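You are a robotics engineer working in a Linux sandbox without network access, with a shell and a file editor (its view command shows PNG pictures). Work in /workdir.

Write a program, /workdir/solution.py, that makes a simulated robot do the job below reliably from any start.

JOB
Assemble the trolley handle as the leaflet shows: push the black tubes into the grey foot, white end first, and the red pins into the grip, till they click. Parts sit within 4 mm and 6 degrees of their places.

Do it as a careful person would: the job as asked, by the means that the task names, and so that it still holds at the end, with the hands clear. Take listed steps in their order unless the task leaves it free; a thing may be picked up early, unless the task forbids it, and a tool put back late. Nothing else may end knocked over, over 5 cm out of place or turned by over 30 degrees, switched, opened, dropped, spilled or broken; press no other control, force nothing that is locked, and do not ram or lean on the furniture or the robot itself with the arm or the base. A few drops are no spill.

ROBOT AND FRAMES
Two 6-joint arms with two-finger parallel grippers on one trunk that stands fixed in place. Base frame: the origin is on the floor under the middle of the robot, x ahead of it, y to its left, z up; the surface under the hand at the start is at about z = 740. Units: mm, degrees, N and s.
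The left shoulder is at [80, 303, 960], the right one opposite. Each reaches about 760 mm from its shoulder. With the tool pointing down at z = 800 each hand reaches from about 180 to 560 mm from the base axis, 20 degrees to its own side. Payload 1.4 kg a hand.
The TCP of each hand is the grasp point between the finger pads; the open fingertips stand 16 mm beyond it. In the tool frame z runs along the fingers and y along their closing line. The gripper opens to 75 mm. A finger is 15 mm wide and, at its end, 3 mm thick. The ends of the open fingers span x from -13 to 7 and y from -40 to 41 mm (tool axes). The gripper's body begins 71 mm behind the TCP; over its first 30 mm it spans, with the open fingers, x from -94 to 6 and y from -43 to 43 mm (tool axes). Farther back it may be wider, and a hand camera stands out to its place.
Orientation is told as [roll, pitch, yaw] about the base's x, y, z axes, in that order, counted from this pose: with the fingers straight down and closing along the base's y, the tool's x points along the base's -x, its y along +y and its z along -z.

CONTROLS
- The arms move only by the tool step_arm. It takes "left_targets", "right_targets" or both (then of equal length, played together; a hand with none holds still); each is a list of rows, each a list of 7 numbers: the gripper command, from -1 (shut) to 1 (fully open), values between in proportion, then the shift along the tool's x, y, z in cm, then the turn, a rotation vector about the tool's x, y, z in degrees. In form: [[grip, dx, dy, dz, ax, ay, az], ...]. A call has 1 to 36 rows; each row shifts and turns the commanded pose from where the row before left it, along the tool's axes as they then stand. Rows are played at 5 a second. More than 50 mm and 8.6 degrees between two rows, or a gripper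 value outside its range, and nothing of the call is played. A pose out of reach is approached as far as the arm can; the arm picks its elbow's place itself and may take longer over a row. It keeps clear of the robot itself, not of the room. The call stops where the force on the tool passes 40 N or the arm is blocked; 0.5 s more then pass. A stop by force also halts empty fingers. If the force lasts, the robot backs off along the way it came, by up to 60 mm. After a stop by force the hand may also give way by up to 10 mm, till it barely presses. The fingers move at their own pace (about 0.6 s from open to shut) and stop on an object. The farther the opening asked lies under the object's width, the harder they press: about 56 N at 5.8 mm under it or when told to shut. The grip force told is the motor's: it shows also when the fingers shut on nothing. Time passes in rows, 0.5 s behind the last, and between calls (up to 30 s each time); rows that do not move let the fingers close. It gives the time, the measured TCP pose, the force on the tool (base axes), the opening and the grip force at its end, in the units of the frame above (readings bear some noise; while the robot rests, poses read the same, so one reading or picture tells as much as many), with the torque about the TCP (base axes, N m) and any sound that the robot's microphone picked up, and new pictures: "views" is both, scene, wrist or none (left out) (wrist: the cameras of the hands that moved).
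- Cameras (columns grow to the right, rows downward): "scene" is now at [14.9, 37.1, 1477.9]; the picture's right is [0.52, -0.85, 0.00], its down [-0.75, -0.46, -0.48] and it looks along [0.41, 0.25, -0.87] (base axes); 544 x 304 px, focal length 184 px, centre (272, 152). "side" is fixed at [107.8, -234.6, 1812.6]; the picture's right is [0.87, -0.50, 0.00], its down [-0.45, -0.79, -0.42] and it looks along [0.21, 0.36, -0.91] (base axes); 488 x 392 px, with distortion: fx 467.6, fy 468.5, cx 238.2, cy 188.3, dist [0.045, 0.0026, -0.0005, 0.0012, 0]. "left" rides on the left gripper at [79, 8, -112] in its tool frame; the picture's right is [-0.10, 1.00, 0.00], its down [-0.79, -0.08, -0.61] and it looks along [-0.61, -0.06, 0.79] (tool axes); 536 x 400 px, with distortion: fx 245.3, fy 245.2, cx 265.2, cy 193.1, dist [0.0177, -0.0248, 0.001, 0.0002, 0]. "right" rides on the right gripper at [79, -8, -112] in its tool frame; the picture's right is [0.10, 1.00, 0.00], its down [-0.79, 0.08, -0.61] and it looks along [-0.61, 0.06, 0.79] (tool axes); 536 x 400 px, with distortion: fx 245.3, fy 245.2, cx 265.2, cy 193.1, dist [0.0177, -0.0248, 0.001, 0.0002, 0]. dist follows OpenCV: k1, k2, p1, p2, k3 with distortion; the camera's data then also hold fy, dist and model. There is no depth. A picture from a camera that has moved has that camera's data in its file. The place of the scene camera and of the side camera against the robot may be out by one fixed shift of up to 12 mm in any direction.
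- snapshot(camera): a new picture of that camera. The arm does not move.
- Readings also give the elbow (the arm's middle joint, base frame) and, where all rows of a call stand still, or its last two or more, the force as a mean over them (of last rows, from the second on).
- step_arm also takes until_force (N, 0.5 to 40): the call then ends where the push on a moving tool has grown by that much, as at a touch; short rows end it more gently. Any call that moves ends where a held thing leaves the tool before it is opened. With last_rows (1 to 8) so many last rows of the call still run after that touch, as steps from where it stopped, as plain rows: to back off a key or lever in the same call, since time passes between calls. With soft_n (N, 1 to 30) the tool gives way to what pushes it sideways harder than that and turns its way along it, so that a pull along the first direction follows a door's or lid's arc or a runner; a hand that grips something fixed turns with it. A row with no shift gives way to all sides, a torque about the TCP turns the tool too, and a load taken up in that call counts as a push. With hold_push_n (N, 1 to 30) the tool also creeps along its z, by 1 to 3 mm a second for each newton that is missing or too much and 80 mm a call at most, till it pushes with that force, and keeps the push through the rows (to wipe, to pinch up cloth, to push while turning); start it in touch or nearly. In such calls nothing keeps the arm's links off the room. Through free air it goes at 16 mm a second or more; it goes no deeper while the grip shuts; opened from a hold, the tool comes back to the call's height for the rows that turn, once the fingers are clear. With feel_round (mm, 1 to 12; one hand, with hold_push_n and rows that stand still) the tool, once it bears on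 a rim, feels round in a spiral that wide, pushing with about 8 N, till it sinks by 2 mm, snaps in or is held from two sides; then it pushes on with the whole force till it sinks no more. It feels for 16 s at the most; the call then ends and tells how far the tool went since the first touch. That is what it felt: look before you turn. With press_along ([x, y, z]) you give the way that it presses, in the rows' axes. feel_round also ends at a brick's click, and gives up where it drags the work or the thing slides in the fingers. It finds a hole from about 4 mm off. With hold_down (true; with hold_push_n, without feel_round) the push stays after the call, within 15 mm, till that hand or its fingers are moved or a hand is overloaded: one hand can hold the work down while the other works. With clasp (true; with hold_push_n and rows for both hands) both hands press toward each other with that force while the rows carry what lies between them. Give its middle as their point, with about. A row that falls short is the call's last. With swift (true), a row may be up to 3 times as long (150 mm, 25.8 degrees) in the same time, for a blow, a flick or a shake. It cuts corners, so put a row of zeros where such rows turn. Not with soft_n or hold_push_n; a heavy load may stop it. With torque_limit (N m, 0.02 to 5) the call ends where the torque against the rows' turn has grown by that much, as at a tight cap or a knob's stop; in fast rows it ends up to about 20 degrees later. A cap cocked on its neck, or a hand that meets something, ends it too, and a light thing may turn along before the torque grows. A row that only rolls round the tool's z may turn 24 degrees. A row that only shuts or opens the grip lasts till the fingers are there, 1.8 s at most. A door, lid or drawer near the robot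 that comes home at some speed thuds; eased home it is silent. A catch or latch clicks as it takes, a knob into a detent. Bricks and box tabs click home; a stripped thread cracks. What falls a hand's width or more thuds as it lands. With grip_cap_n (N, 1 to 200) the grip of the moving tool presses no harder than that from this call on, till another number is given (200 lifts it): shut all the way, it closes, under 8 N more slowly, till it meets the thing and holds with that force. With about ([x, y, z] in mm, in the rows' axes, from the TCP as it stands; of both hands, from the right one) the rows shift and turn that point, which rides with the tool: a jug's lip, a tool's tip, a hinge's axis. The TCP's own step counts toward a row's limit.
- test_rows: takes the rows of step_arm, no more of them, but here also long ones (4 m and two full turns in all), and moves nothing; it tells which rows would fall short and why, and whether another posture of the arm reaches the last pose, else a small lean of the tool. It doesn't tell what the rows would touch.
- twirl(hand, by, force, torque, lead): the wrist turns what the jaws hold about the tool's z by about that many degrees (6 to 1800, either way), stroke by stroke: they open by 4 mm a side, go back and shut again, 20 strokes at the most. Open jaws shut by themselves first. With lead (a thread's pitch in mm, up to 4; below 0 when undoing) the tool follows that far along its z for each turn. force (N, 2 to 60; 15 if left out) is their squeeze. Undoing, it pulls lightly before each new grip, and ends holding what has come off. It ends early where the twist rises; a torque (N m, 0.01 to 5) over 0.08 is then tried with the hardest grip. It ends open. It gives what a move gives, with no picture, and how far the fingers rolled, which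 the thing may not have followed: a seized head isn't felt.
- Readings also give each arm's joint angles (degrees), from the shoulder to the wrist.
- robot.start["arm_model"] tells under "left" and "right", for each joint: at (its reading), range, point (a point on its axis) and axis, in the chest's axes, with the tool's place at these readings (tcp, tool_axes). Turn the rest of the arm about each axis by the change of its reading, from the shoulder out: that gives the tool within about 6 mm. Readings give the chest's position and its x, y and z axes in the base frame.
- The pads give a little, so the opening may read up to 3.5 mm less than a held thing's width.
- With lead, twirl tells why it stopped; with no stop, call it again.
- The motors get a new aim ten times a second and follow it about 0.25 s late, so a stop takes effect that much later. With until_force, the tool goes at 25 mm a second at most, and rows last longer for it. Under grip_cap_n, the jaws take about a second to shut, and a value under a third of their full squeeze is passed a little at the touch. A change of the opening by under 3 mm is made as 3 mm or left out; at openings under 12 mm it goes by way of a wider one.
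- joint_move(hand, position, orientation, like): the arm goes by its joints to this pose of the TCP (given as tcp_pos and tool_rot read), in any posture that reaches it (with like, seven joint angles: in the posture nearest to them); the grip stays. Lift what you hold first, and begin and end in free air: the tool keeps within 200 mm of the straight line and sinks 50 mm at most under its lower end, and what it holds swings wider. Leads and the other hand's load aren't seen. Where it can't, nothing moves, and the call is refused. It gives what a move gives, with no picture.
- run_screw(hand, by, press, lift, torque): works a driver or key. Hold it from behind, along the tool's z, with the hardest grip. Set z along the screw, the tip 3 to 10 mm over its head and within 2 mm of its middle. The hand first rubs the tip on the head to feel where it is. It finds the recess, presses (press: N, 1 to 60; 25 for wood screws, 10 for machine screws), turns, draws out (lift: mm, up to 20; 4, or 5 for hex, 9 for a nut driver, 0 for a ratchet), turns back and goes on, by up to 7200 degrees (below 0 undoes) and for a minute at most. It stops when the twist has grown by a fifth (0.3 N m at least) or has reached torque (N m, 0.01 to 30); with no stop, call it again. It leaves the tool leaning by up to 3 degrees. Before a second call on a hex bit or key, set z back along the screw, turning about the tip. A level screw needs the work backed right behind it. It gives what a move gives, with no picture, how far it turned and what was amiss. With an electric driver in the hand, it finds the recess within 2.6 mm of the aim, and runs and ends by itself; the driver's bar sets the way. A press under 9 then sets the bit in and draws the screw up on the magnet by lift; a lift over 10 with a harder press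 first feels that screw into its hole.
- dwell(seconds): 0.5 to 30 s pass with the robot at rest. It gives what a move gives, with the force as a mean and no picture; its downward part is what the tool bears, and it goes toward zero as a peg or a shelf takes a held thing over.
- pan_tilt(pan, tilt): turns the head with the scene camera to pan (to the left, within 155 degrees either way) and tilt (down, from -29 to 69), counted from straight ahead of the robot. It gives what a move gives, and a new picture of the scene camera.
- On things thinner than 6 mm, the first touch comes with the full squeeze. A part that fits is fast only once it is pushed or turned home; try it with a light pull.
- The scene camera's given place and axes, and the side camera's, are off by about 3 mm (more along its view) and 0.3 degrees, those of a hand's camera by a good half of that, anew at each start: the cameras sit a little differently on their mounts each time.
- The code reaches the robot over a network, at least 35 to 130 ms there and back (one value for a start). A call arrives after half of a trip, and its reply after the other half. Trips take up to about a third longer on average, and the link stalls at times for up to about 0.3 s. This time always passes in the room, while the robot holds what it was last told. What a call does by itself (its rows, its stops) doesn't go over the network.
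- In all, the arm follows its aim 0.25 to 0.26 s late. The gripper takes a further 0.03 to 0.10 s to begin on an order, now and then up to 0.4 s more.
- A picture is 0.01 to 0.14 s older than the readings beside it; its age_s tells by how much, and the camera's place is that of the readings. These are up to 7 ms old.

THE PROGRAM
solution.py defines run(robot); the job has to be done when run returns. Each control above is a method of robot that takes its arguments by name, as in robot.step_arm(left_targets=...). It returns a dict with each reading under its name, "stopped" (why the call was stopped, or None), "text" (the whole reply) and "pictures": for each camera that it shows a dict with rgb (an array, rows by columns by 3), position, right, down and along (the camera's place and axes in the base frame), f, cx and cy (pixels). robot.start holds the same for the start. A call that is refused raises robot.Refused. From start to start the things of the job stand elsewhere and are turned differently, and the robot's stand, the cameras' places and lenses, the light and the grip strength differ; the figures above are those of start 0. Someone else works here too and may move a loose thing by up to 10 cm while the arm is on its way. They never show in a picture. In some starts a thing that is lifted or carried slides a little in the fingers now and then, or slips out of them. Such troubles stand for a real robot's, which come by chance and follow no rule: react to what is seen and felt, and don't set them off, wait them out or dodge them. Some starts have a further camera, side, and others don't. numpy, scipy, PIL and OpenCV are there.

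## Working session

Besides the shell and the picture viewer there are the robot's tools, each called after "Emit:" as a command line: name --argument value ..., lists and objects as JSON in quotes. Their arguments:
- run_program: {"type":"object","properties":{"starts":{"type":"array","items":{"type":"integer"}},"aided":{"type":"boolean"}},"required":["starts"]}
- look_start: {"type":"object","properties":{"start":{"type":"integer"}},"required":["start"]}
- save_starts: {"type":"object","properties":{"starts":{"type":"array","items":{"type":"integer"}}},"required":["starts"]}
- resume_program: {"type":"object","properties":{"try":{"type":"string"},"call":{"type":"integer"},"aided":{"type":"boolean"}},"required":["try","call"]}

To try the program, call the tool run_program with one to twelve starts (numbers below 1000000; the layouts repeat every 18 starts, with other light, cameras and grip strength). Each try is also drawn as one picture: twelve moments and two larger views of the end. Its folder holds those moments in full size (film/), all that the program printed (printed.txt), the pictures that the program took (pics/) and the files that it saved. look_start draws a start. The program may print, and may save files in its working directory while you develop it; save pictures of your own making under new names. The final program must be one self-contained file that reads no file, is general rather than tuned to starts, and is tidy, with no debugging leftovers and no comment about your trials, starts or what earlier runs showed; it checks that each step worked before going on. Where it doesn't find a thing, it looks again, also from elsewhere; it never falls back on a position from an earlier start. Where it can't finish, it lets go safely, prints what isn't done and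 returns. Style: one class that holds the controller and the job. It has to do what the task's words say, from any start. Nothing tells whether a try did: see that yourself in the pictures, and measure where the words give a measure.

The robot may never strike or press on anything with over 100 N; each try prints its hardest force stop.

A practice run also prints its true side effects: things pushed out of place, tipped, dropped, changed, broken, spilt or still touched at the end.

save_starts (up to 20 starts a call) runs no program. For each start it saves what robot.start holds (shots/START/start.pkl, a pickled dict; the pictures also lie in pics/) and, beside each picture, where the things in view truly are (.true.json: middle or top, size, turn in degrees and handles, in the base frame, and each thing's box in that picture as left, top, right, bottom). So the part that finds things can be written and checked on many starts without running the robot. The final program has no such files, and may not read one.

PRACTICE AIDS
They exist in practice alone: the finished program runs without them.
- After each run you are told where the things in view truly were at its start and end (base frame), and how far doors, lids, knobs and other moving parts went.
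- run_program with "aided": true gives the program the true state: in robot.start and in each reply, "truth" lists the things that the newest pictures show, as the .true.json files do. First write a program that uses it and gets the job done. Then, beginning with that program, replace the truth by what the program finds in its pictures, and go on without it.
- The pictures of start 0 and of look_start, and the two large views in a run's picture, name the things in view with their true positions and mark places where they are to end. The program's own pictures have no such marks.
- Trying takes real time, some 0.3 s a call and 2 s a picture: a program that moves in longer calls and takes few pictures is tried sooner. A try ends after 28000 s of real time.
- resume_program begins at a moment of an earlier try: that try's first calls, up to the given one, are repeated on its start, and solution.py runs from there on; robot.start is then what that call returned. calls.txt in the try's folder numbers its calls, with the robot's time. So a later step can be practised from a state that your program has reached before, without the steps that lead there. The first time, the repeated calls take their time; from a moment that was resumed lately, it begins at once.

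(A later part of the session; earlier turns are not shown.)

View /workdir/runs/050_start233/film.png

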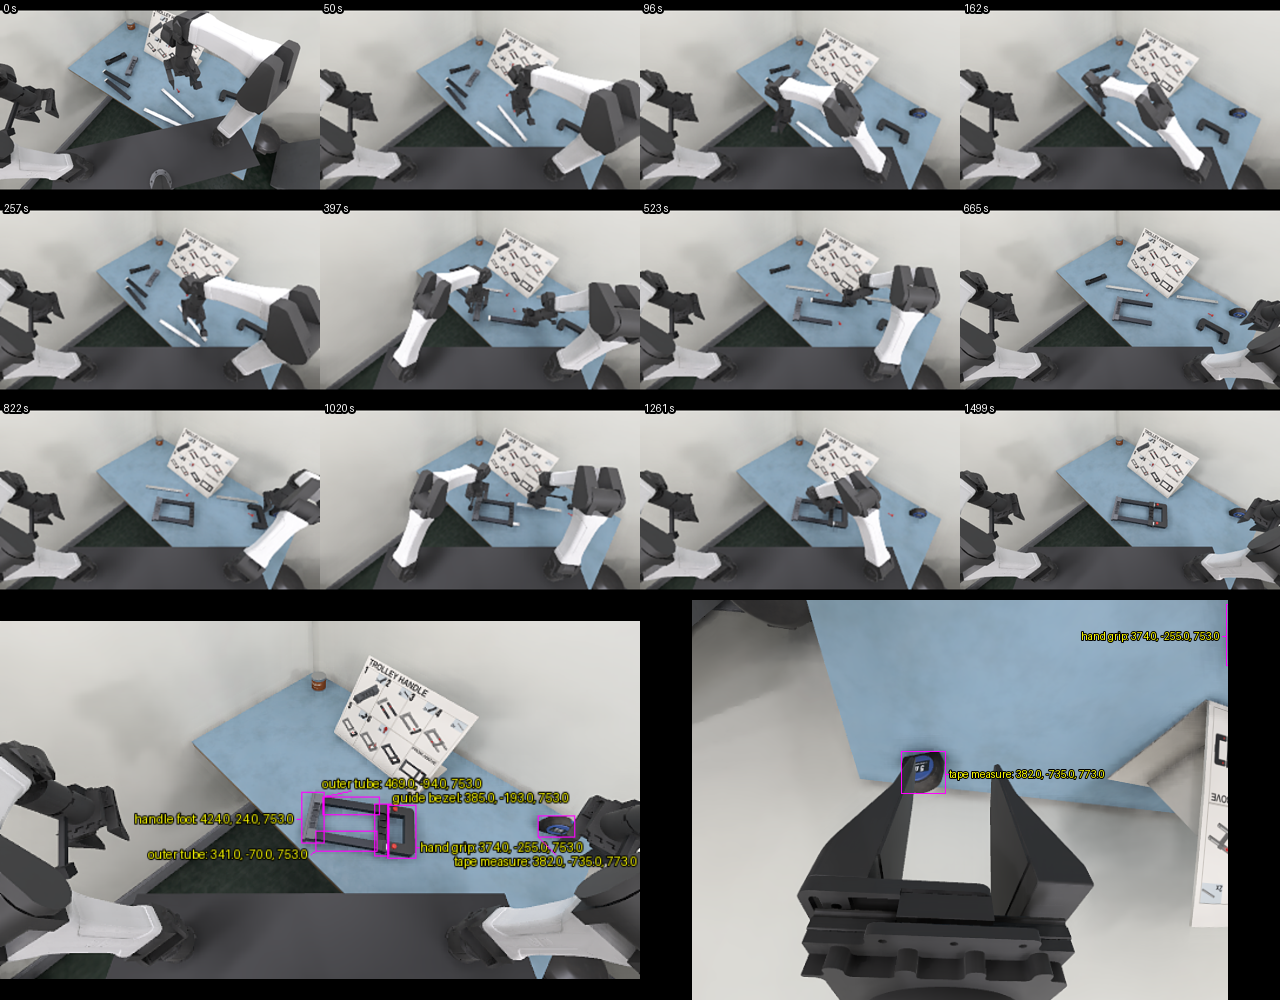

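View /workdir/runs/050_start231/film.png

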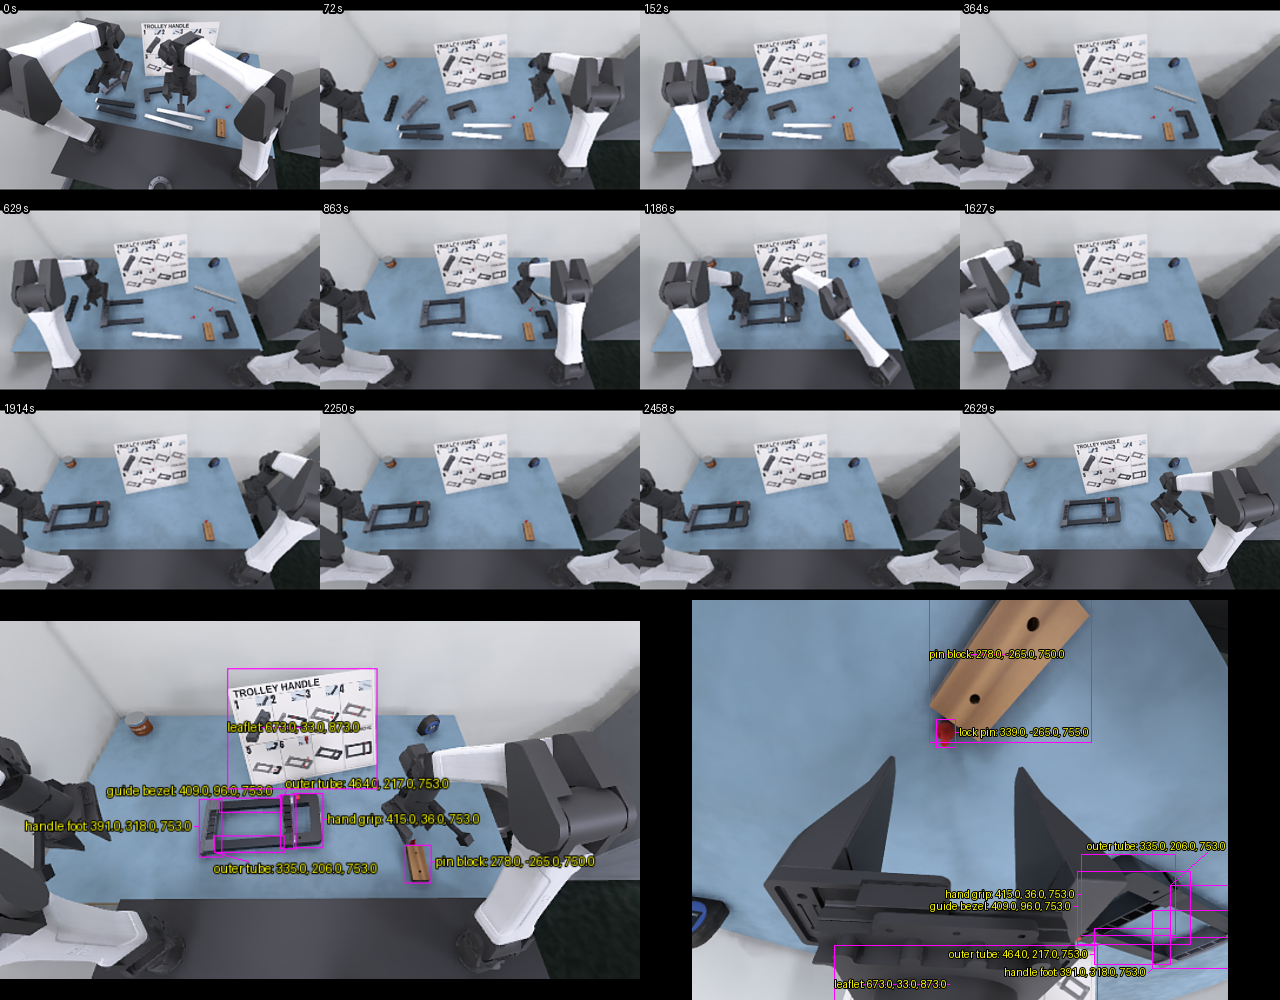

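```bash
cd /workdir && cat runs/050_start231/notes.txt | cut -c1-220 | head -300
```

```text
[0 0s] survey
[0 0s] overview
[39 78s] search
CK survey call 39 t 77.5
[39 78s] put_aside outer 1
[70 89s] shift_part left outer 1
[70 89s] grasp left outer 1
[86 116s] release left
[90 121s] shift_part left foot
[90 121s] grasp left foot
PRINT Trouble: stopped in row 7 (left hand): the held thing left the tool; the commanded pose is now the measured one
   at Trouble attempt:2069 > place_foot:1743 > relocate:1608 > shift_part:1530 > lift:1472 > move:1190 > follow:1177 > send:1127 > step:1150
[99 136s] recover
[99 136s] set_command right
[100 137s] set_command left
[101 138s] search
[104 141s] shift_part left foot
[104 141s] grasp left foot
[118 164s] release left
site [390. 315. 753.] 5.0
CK foot call 122 t 169.9
[122 170s] join outer 2 -65.0
[122 170s] put_aside inner 1
[149 174s] shift_part right inner 1
[149 174s] grasp right inner 1
PRINT Trouble: the inner 1 has moved
   at Trouble attempt:2069 > fit_next:2091 > join:2037 > enter:1990 > make_room:1736 > put_aside:1724 > relocate:1608 > shift_part:1529 > grasp:1427 > close_on:1451
[156 189s] recover
[156 189s] release right
[158 194s] search
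[162 201s] overview
[168 215s] join outer 2 -65.0
[168 215s] put_aside inner 1
[168 215s] shift_part right inner 1
[168 215s] grasp right inner 1
[182 240s] release right
[186 246s] put_aside grip
[189 248s] shift_part right grip
[189 248s] grasp right grip
PRINT Trouble: stopped in row 6 (right hand): the held thing left the tool; the commanded pose is now the measured one
   at Trouble attempt:2069 > fit_next:2091 > join:2037 > enter:1990 > make_room:1736 > put_aside:1724 > relocate:1608 > shift_part:1530 > lift:1472 > move:1190 > follow:1177 > send:1127 > step:1150
[199 263s] recover
[199 263s] set_command right
[200 264s] set_command left
[201 265s] search
[207 277s] join outer 2 -65.0
[207 277s] put_aside grip
[212 284s] shift_part right grip
[212 284s] grasp right grip
[233 320s] release right
[237 326s] fetch outer 2
[239 328s] grasp right outer 2
PRINT Trouble: stopped in row 6 (right hand): the held thing left the tool; the commanded pose is now the measured one
   at Trouble attempt:2069 > fit_next:2091 > join:2037 > enter:1991 > fetch:1778 > lift:1472 > move:1190 > follow:1177 > send:1127 > step:1150
[254 352s] recover
[254 352s] set_command right
[255 353s] set_command left
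[256 354s] search
[268 376s] join outer 2 -65.0
[268 376s] fetch outer 2
[270 378s] grasp right outer 2
[283 399s] grasp left foot
[292 415s] engage outer 2 -65.0
shove 25 0 [313] off [-0.2 25.6  0.4] rot [-0.2  0.  -0. ] FR [-1.3, -2.1, -0.8] FL [-2.4, -0.1, 17.3] w 35.2 25.2
shove 20 0.3 [314] off [-1.3 20.1 -2.2] rot [-0.4  0.   0.2] FR [-0.7, -1.8, 0.1] FL [-1.9, 0.1, 17.8] w 35.2 25.2
shove 14 0.8 [315] off [-0.6 15.  -2.1] rot [-0.4 -0.1 -0.1] FR [-1.3, -2.3, 0.2] FL [-2.6, 0.5, 16.4] w 35.2 25.2
[316 446s] slide outer 2 -65.0 2
shove 2 1.5 [317] off [ 1.   3.4 -0.7] rot [ 0.  -0.1 -0.4] FR [-1.7, -0.8, 0.8] FL [-2.3, 0.9, 16.4] w 35.2 25.2
[317 449s] release right
[320 454s] snap_home outer 2 -65.0
press [332] 18.0 skew [ 0. -7.] stroke 2.4 tips [1.1 1.5 0.5] SNAP
[334 479s] release left
CK 0outer call 337 t 483.8
[337 484s] join outer 1 65.0
[337 484s] fetch outer 1
[337 484s] shift_part left outer 1
[339 490s] grasp left outer 1
[353 516s] release left
[359 527s] grasp right outer 1
[372 548s] grasp left foot
[381 563s] engage outer 1 65.0
shove 25 0 [393] off [-1.1 27.7  1.3] rot [-0.1  0.5 -0.1] FR [-2.8, -3.1, 0.2] FL [1.1, -0.1, 17.8] w 35.2 25.2
shove 20 0.3 [394] off [-0.8 24.4 -4. ] rot [-0.7  1.  -0.5] FR [-4.3, -3.1, 0.2] FL [0.6, -0.3, 19.3] w 35.2 25.2
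shove 14 0.8 [395] off [ 1.8 15.5 -2.2] rot [-0.5  0.1 -0.1] FR [-3.7, -3.2, -0.3] FL [-0.6, -0.2, 17.4] w 35.2 25.2
[396 586s] slide outer 1 65.0 2
shove 2 1.5 [397] off [ 2.8  2.9 -1.7] rot [-0.1 -0.2 -0.4] FR [-4.4, -3.2, 0.7] FL [-1.5, -0.2, 18.2] w 35.2 25.2
[397 589s] release right
[400 594s] snap_home outer 1 65.0
press [410] 18.0 skew [ 0. -7.] stroke 3.3 tips [ 0.8  3.  -0.4] SNAP
[412 618s] release left
CK 1outer call 415 t 622.8
[415 623s] join bezel 0
[415 623s] fetch bezel
[415 623s] shift_part left bezel
[417 629s] grasp left bezel
[431 653s] release left
[437 664s] grasp right bezel
[450 684s] grasp left foot
[461 700s] engage bezel 0
shove 16 0 [480] off [ 0.7 18.6 -0.3] rot [-0.3  0.2 -0.1] FR [-2.4, -3.4, 0.9] FL [0.0, -0.1, 16.7] w 35.2 24.8
shove 11 0.3 [481] off [-0.7 16.9 -0.3] rot [-1.2  0.4 -0.1] FR [0.8, 0.4, 1.4] FL [2.9, -0.2, 14.9] w 35.2 24.8
shove 25 0 [483] off [ 1.6 23.9  1. ] rot [ 0.3 -0.2 -0. ] FR [0.4, 1.0, -1.1] FL [0.9, 0.8, 15.6] w 35.2 24.8
shove 16 0 [497] off [ 0.4 20.  -0.5] rot [-0.3  0.1 -0. ] FR [-1.0, -3.2, 0.1] FL [-0.3, -0.2, 15.1] w 35.2 24.8
shove 11 0.3 [498] off [ 0.1 19.8 -0.7] rot [-1.7  0.1  0. ] FR [-3.6, -7.0, 1.3] FL [0.1, -0.2, 18.3] w 35.2 24.8
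shove 25 0 [500] off [ 0.9 24.4  2.1] rot [ 0.2 -0.2  0.2] FR [2.0, 2.4, -1.3] FL [-2.5, 0.6, 16.7] w 35.2 24.8
shove 16 0 [523] off [-0.3 18.   0.5] rot [-0.1  0.3 -0.1] FR [-3.2, -3.7, 0.7] FL [0.2, -0.7, 16.7] w 35.2 24.8
shove 11 0.3 [524] off [-0.1 17.3  1. ] rot [-1.1  0.5 -0.1] FR [0.5, -0.8, 0.6] FL [0.8, -0.6, 16.5] w 35.2 24.8
shove 25 0 [526] off [ 2.4 24.9  2. ] rot [ 0.2 -0.   0.1] FR [2.7, 1.8, -0.5] FL [-1.9, -0.8, 16.6] w 35.2 24.8
shove 16 0 [531] off [ 3.  18.4  0.1] rot [-0.3 -0.2 -0. ] FR [-0.9, -3.8, 0.8] FL [-0.2, 0.2, 17.1] w 35.2 24.8
shove 11 0.3 [532] off [ 4.  18.   0.7] rot [-1.2  0.1  0. ] FR [1.2, 0.3, 1.6] FL [-1.4, -0.5, 16.3] w 35.2 24.8
shove 25 0 [534] off [ 1.8 23.5  1.7] rot [-0.2 -0.3 -0.2] FR [3.0, 3.3, -1.4] FL [-1.0, -0.8, 17.8] w 35.2 24.8
shove 16 0 [540] off [-1.2 17.1 -0.4] rot [-0.1  0.   0. ] FR [-1.4, -2.8, -0.6] FL [-0.5, -0.4, 18.1] w 35.2 24.8
shove 11 0.3 [541] off [-2.  14.4 -0.5] rot [-0.6 -0.1 -0. ] FR [0.6, 0.0, -0.8] FL [0.1, -0.1, 18.4] w 35.2 24.8
shove 5 0.8 [542] off [-0.3  3.3 -0.2] rot [-0.  -0.2  0.1] FR [0.6, -0.4, 0.8] FL [-0.3, -1.5, 17.5] w 35.2 24.8
[543 813s] slide bezel 0 2
[543 813s] push_home bezel 0
shove 0 4 [544] off [0.8 0.2 0.3] rot [ 0.4 -0.  -0.3] FR [-0.2, 1.3, 2.2] FL [-0.9, -1.5, 17.5] w 35.2 24.8
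shove -2 7 [545] off [ 0.3 -1.9  0.5] rot [-0.2  0.1 -0.1] FR [-4.8, -5.1, -0.1] FL [1.3, 2.4, 19.8] w 35.2 24.8
shove -4 9 [546] off [ 0.5 -2.7  0.5] rot [-0.5  0.1  0.1] FR [0.0, 1.7, 1.9] FL [0.0, -1.0, 17.4] w 35.2 24.8
[546 822s] release right
[549 826s] release left
review bezel 0.5
CK 2bezel call 555 t 835.3
[555 835s] join inner 2 -65.0
[555 835s] put_aside pin 1
[555 835s] shift_part right pin 1
[557 839s] grasp right pin 1
[572 865s] release right
[576 871s] fetch inner 2
[578 872s] grasp right inner 2
[592 893s] grasp left foot
[601 908s] engage inner 2 -65.0
shove 228 0 [613] off [  0.7 226.2   0.8] rot [ 0.1 -0.1 -0. ] FR [-1.5, -1.2, 0.1] FL [0.6, 1.4, 16.9] w 35.2 20.4
shove 223 0.3 [614] off [  0.8 221.1   0.1] rot [ 0.3 -0.1  0. ] FR [-0.1, 0.3, 0.0] FL [-0.7, 1.0, 18.3] w 35.2 20.4
shove 217 0.8 [615] off [  0.2 216.5  -0.1] rot [ 0.   0.  -0.2] FR [-0.7, -1.2, 0.9] FL [0.7, 0.5, 17.7] w 35.2 20.4
[616 929s] slide inner 2 -65.0 147.09727714258585
shove 171 1.5 [617] off [  1.  169.8  -0. ] rot [ 0.3 -0.2  0.1] FR [0.7, 0.5, 0.9] FL [-0.1, -0.7, 17.2] w 35.2 20.4
shove 147 1.5 [618] off [  0.2 145.7  -0.1] rot [ 0.2  0.1 -0.2] FR [0.4, 0.4, 0.6] FL [-0.3, 1.2, 16.3] w 35.2 20.4
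[618 937s] release right
[621 942s] grasp right inner 2
[628 951s] slide inner 2 -65.0 8
shove 101 1.5 [629] off [  0.6 100.3   0.6] rot [ 0.1 -0.  -0.1] FR [0.4, -0.3, 0.7] FL [-0.6, 0.4, 16.5] w 35.2 20.4
shove 55 1.5 [630] off [-0.3 53.3 -0.3] rot [-0.2  0.1  0. ] FR [-2.0, -0.9, 0.7] FL [-1.6, -0.1, 15.7] w 35.2 20.4
shove 8 1.5 [631] off [0.9 7.5 0.4] rot [-0.1  0.  -0.2] FR [-1.4, -1.2, -0.5] FL [-0.1, 1.7, 16.5] w 35.2 20.4
[631 965s] push_home inner 2 -65.0
shove 0 4 [632] off [-0.2  1.1 -0.7] rot [-0.4  0.3  0. ] FR [0.7, 0.1, 1.2] FL [1.2, 0.8, 18.0] w 35.2 20.4
shove -1 7 [633] off [ 0.4  1.  -0.3] rot [-0.3  0.1 -0.1] FR [0.9, -0.2, 1.9] FL [-0.5, 0.9, 16.4] w 35.2 20.4
[633 970s] release right
[636 974s] release left
review inner 2 0.6
CK 3inner call 642 t 983.5
[642 984s] join inner 1 65.0
[642 984s] fetch inner 1
[644 987s] grasp right inner 1
[658 1008s] grasp left foot
[667 1023s] engage inner 1 65.0
shove 228 0 [691] off [ -1.4 227.5   0.2] rot [ 0.1  0.4 -0. ] FR [-0.6, -2.2, 0.5] FL [-3.0, -0.4, 16.9] w 35.2 20.0
shove 223 0.3 [692] off [ -0.2 222.1   0.7] rot [ 0.3 -0.  -0.2] FR [-0.9, -0.6, -0.7] FL [-2.4, 1.7, 17.5] w 35.2 20.0
shove 217 0.8 [693] off [  0.2 216.8   0.1] rot [ 0.4  0.  -0.1] FR [-0.7, -0.9, 1.5] FL [-1.0, 1.5, 15.8] w 35.2 20.0
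[694 1057s] slide inner 1 65.0 147.09727714258585
shove 171 1.5 [695] off [  1.  168.4   0.7] rot [ 0.7 -0.1  0.2] FR [1.7, 1.1, -0.2] FL [-0.3, 0.9, 17.0] w 35.2 20.0
shove 147 1.5 [696] off [  0.4 145.1   0.3] rot [ 0.3  0.2 -0.1] FR [-3.8, -2.1, 0.1] FL [1.3, 0.8, 18.1] w 35.2 20.0
[696 1065s] release right
[699 1070s] grasp right inner 1
[709 1082s] slide inner 1 65.0 8
shove 100 1.5 [710] off [ 1.  99.4 -0.6] rot [-0.1  0.1 -0.1] FR [0.0, 0.6, 0.7] FL [-2.6, 0.8, 16.1] w 35.2 20.4
shove 54 1.5 [711] off [ 1.2 53.7 -0.3] rot [ 0.1 -0.  -0.1] FR [0.8, 1.2, 0.6] FL [0.0, 1.3, 16.8] w 35.2 20.4
shove 9 1.5 [712] off [ 0.7  5.5 -0.6] rot [-0.1 -0.1  0. ] FR [3.2, 2.8, 2.1] FL [-0.1, 0.5, 17.2] w 35.2 20.4
[712 1096s] push_home inner 1 65.0
shove 0 4 [713] off [ 1.6  1.1 -0.5] rot [-0.   0.2 -0.2] FR [2.0, 0.7, 1.3] FL [-0.4, 1.3, 16.6] w 35.2 20.4
shove -1 7 [714] off [ 2.1  1.1 -0.3] rot [-0.2  0.1 -0.2] FR [1.1, -0.4, 0.6] FL [-1.1, 1.4, 15.9] w 35.2 20.4
[714 1101s] release right
[717 1106s] release left
review inner 1 1.1
CK 4inner call 723 t 1114.6
[723 1115s] join grip 0
[723 1115s] fetch grip
[727 1120s] grasp right grip
[740 1139s] grasp left foot
[751 1156s] engage grip 0
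shove 26 0 [763] off [-1.5 28.3  1. ] rot [-0.3  0.4  0. ] FR [-1.8, -2.5, 1.5] FL [0.1, 0.5, 16.7] w 35.2 32.0
shove 21 0.3 [764] off [-3.  26.2  0.5] rot [-0.5  0.8 -0.2] FR [-1.1, -1.6, 1.8] FL [-0.8, 0.0, 17.7] w 35.2 32.0
shove 15 0.8 [765] off [-1.4 18.1  0.4] rot [-0.6  0.9 -0.3] FR [-0.3, -0.7, 2.5] FL [-0.9, 0.6, 17.8] w 35.2 32.0
[766 1178s] slide grip 0 2
shove 2 1.5 [767] off [-0.2  4.1  1.3] rot [-0.3  0.2 -0.5] FR [6.7, 3.3, 3.4] FL [-0.6, 0.0, 17.1] w 35.2 32.0
[767 1181s] push_home grip 0
shove 0 4 [768] off [1.1 0.5 1.6] rot [ 0.1  0.2 -0.2] FR [4.6, 4.5, 1.1] FL [-2.1, -0.2, 17.9] w 35.2 32.0
shove -1 7 [769] off [ 0.7 -0.3  0.9] rot [-0.3 -0.1  0.1] FR [4.2, 3.6, 3.9] FL [-1.0, 1.1, 17.5] w 35.2 32.0
[769 1186s] release right
[772 1191s] release left
review grip -0.7
CK 5grip call 778 t 1199.3
[778 1199s] join pin 1 65.0
[778 1199s] fetch pin 1
[780 1203s] grasp right pin 1
PRINT Trouble: no way to stand the pin 1 in its hole
   at Trouble attempt:2069 > fit_next:2091 > join:2037 > enter_pin:2018
[789 1217s] recover
[794 1224s] release right
[798 1230s] search
[798 1230s] join pin 1 65.0
[798 1230s] fetch pin 1
[798 1230s] shift_part right pin 1
[798 1230s] grasp right pin 1
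[814 1254s] release right
[818 1259s] grasp right pin 1
[837 1300s] engage pin 1 65.0
shove 20 0 [862] off [ 1.2 19.3  1.3] rot [ 0.3 -0.1 -0.5] FR [-1.0, -1.2, 0.6] FL [-0.7, 1.0, 0.6] w 0.0 13.2
shove 14 0.3 [863] off [ 1.6 14.4 -0.6] rot [ 0.3  0.  -0.5] FR [-3.1, -1.9, 1.6] FL [-0.8, 0.0, 0.1] w 0.0 13.2
shove 8 4 [864] off [-0.1 11.4  0.3] rot [-0.2  0.3 -0. ] FR [0.2, -0.3, 0.6] FL [-0.1, 0.1, -0.1] w 0.0 13.2
[865 1337s] slide pin 1 65.0 6
shove 6 1.5 [866] off [-0.3 11.1 -0.1] rot [-0.1  0.  -0.2] FR [-2.5, -2.1, 3.1] FL [-0.5, 1.2, 0.6] w 0.0 13.2
shove 6 4.5 [868] off [-0.1  8.7  0.5] rot [-0.2  0.1 -0.3] FR [0.9, -0.5, 1.4] FL [-2.2, 0.1, -0.2] w 0.0 13.2
[868 1344s] release right
[873 1353s] snap_home pin 1 65.0
press [891] 13.0 skew [ 0. -0.] stroke 6.7 tips [-1.1 -4.7 -2.1] SNAP
CK 6pin call 893 t 1381.8
[893 1382s] join pin 2 -65.0
[893 1382s] fetch pin 2
[893 1382s] shift_part right pin 2
[893 1382s] grasp right pin 2
[907 1405s] release right
[911 1411s] grasp right pin 2
[933 1446s] engage pin 2 -65.0
shove 20 0 [955] off [-1.6 20.4  0.7] rot [0.4 0.  0.1] FR [-0.6, 0.2, 1.0] FL [-1.1, -0.6, 0.2] w 0.0 13.2
shove 14 0.3 [956] off [-0.8 14.8  0.7] rot [-0.1  0.  -0.1] FR [-0.3, 0.5, 0.8] FL [-0.5, 0.2, 0.4] w 0.0 13.2
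shove 8 4 [957] off [ 4.1  3.6 -2.1] rot [-0.4 -0.2 -0.8] FR [-0.8, -1.4, -1.0] FL [-0.2, 0.1, 0.7] w 0.0 13.2
shove 28 0 [959] off [ 1.6 29.1  1.9] rot [-0.1  0.  -0.1] FR [2.2, -0.5, -1.2] FL [-0.8, 0.5, 0.8] w 0.0 13.2
shove 20 0 [976] off [-0.3 19.9  0.1] rot [-0.1 -0.  -0. ] FR [-3.2, 0.1, 1.3] FL [-0.5, -0.8, 0.6] w 0.0 13.2
shove 14 0.3 [977] off [ 0.2 14.1 -0.4] rot [-0.3 -0.  -0.1] FR [-1.2, 0.7, 0.7] FL [-0.7, -0.1, -0.7] w 0.0 13.2
shove 8 4 [978] off [ 2.7  4.7 -0.9] rot [-0.2 -0.2 -0.5] FR [0.5, -0.7, -1.0] FL [-1.0, 0.5, 0.3] w 0.0 13.2
[979 1524s] slide pin 2 -65.0 6
[979 1524s] release right
[984 1534s] snap_home pin 2 -65.0
press [994] 13.0 skew [ 0. -0.] stroke 2.0 tips [ 0.3 -2.9 -0.7] 
PRINT Trouble: the pin 2 is not where it was
   at Trouble attempt:2069 > fit_next:2091 > join:2046 > snap_home:1938
[996 1556s] recover
[996 1556s] release right
[998 1560s] search
[998 1560s] bring_back
[1000 1564s] grasp left foot
[1012 1598s] release left
[1016 1604s] join pin 2 -65.0
PRINT Trouble: the pin 2 is not on its line
   at Trouble attempt:2069 > fit_next:2091 > join:2041 > review:2197 > review:1976
[1019 1612s] recover
[1019 1612s] search
[1028 1628s] overview
PRINT Trouble: cannot find foot, pin 2
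   at Trouble attempt:2068 > recover:2082 > search:1350
[1129 1797s] recover
[1129 1797s] search
[1140 1812s] overview
PRINT Trouble: cannot find foot, pin 2
   at Trouble attempt:2068 > recover:2082 > search:1350
[1228 1955s] recover
[1228 1955s] search
[1239 1971s] overview
PRINT Trouble: cannot find foot, pin 2
   at Trouble attempt:2068 > recover:2082 > search:1350
[1327 2114s] recover
[1327 2114s] search
[1338 2130s] overview
PRINT Trouble: cannot find foot, pin 2
   at Trouble attempt:2068 > recover:2082 > search:1350
[1431 2282s] recover
[1431 2282s] search
[1441 2299s] overview
[1447 2310s] join pin 2 -65.0
[1447 2310s] fetch pin 2
[1452 2315s] shift_part right pin 2
[1452 2315s] grasp right pin 2
PRINT Trouble: the pin 2 is not where it was
   at Trouble attempt:2069 > fit_next:2091 > join:2037 > enter_pin:2015 > fetch:1782 > relocate:1608 > shift_part:1529 > grasp:1426 > come_over:1440
[1456 2321s] recover
[1456 2321s] search
[1460 2327s] overview
PRINT Trouble: cannot find pin 2
   at Trouble attempt:2068 > recover:2082 > search:1350
[1541 2450s] recover
[1541 2450s] search
[1544 2454s] overview
PRINT Trouble: cannot find pin 2
   at Trouble attempt:2068 > recover:2082 > search:1350
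[1625 2576s] recover
[1625 2576s] search
[1628 2580s] bring_back
[1630 2584s] grasp left foot
[1640 2612s] release left
[1644 2618s] join pin 2 -65.0
[1644 2618s] fetch pin 2
[1648 2623s] shift_part right pin 2
[1648 2623s] grasp right pin 2
PRINT Trouble: the pin 2 is not where it was
   at Trouble attempt:2069 > fit_next:2091 > join:2037 > enter_pin:2015 > fetch:1782 > relocate:1608 > shift_part:1529 > grasp:1426 > come_over:1440
PRINT EXC Trouble('gave up') drive:2170 > body:2212 > must:2201
   at Trouble drive:2170 > body:2212 > must:2201
cpu 284
CK end call 1651 t 2628.4
```

```bash
cd /workdir && wc -l src/*.py && cat src/i_run.py
```

```text
   180 src/a_geo.py
   168 src/b_shapes.py
   312 src/c_vision.py
   229 src/d_state.py
   203 src/e_see.py
   185 src/f_move.py
   377 src/g_plan.py
   404 src/h_job.py
    54 src/i_run.py
  2112 total

    # ---- the job

    def attempt(self, step, *args):
        """Do a step; after trouble, free the hands, find what has moved, and try again. Tells whether it came off."""
        self.failed_grasps = []
        for _ in range(TRIES):
            try:
                if self.troubled:
                    self.recover()
                step(*args)
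                return True
            except Exception as why:
                print('Trouble: %s' % why)
                self.troubled = True
        return False

    def recover(self):
        for hand in reversed(HANDS):
            self.let_go(hand)
            if self.frames[hand].adrift:
                self.set_command(hand)
        self.doubt_work()
        self.search(self.doubtful(PARTS))
        self.troubled = False

    def fit_next(self, kind, x):
        """Fill a place with the part that is already on its way there, or else with the nearest of its kind."""
        if self.strayed():
            self.bring_back()
        names = [name for name in PARTS if kind_of(name) == kind and self.frames[name].line in (None, x)]
        name = min(names, key=lambda name: (self.frames[name].line is None, np.linalg.norm((self.pose(name) - self.seat(name, x))[:2, 3])))
        self.join(name, x)
        self.frames[name].home = True

    def inspect(self):
        """See that the parts fitted last have not undone the others."""
        for name in ('bezel', 'grip', 'pin 1', 'pin 2'):
            self.snapped = False
            self.join(name, self.frames[name].line)

    def clear_hands(self):
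        for hand in reversed(HANDS):
            self.let_go(hand)
            self.park(hand)

    def assemble(self):
        steps = [('finding the parts', self.survey), ('placing the foot', self.place_foot)]
        steps += [('fitting the %s at %d mm' % step, self.fit_next, *step) for step in STEPS]
        steps += [('checking the handle', self.inspect)]
        while steps and self.attempt(*steps[0][1:]):
            steps.pop(0)
        undone = [step[0] for step in steps] + ['parking the hands'] * (not self.attempt(self.clear_hands))
        print('Not done: %s.' % ', '.join(undone) if undone else 'The handle is assembled.')
```

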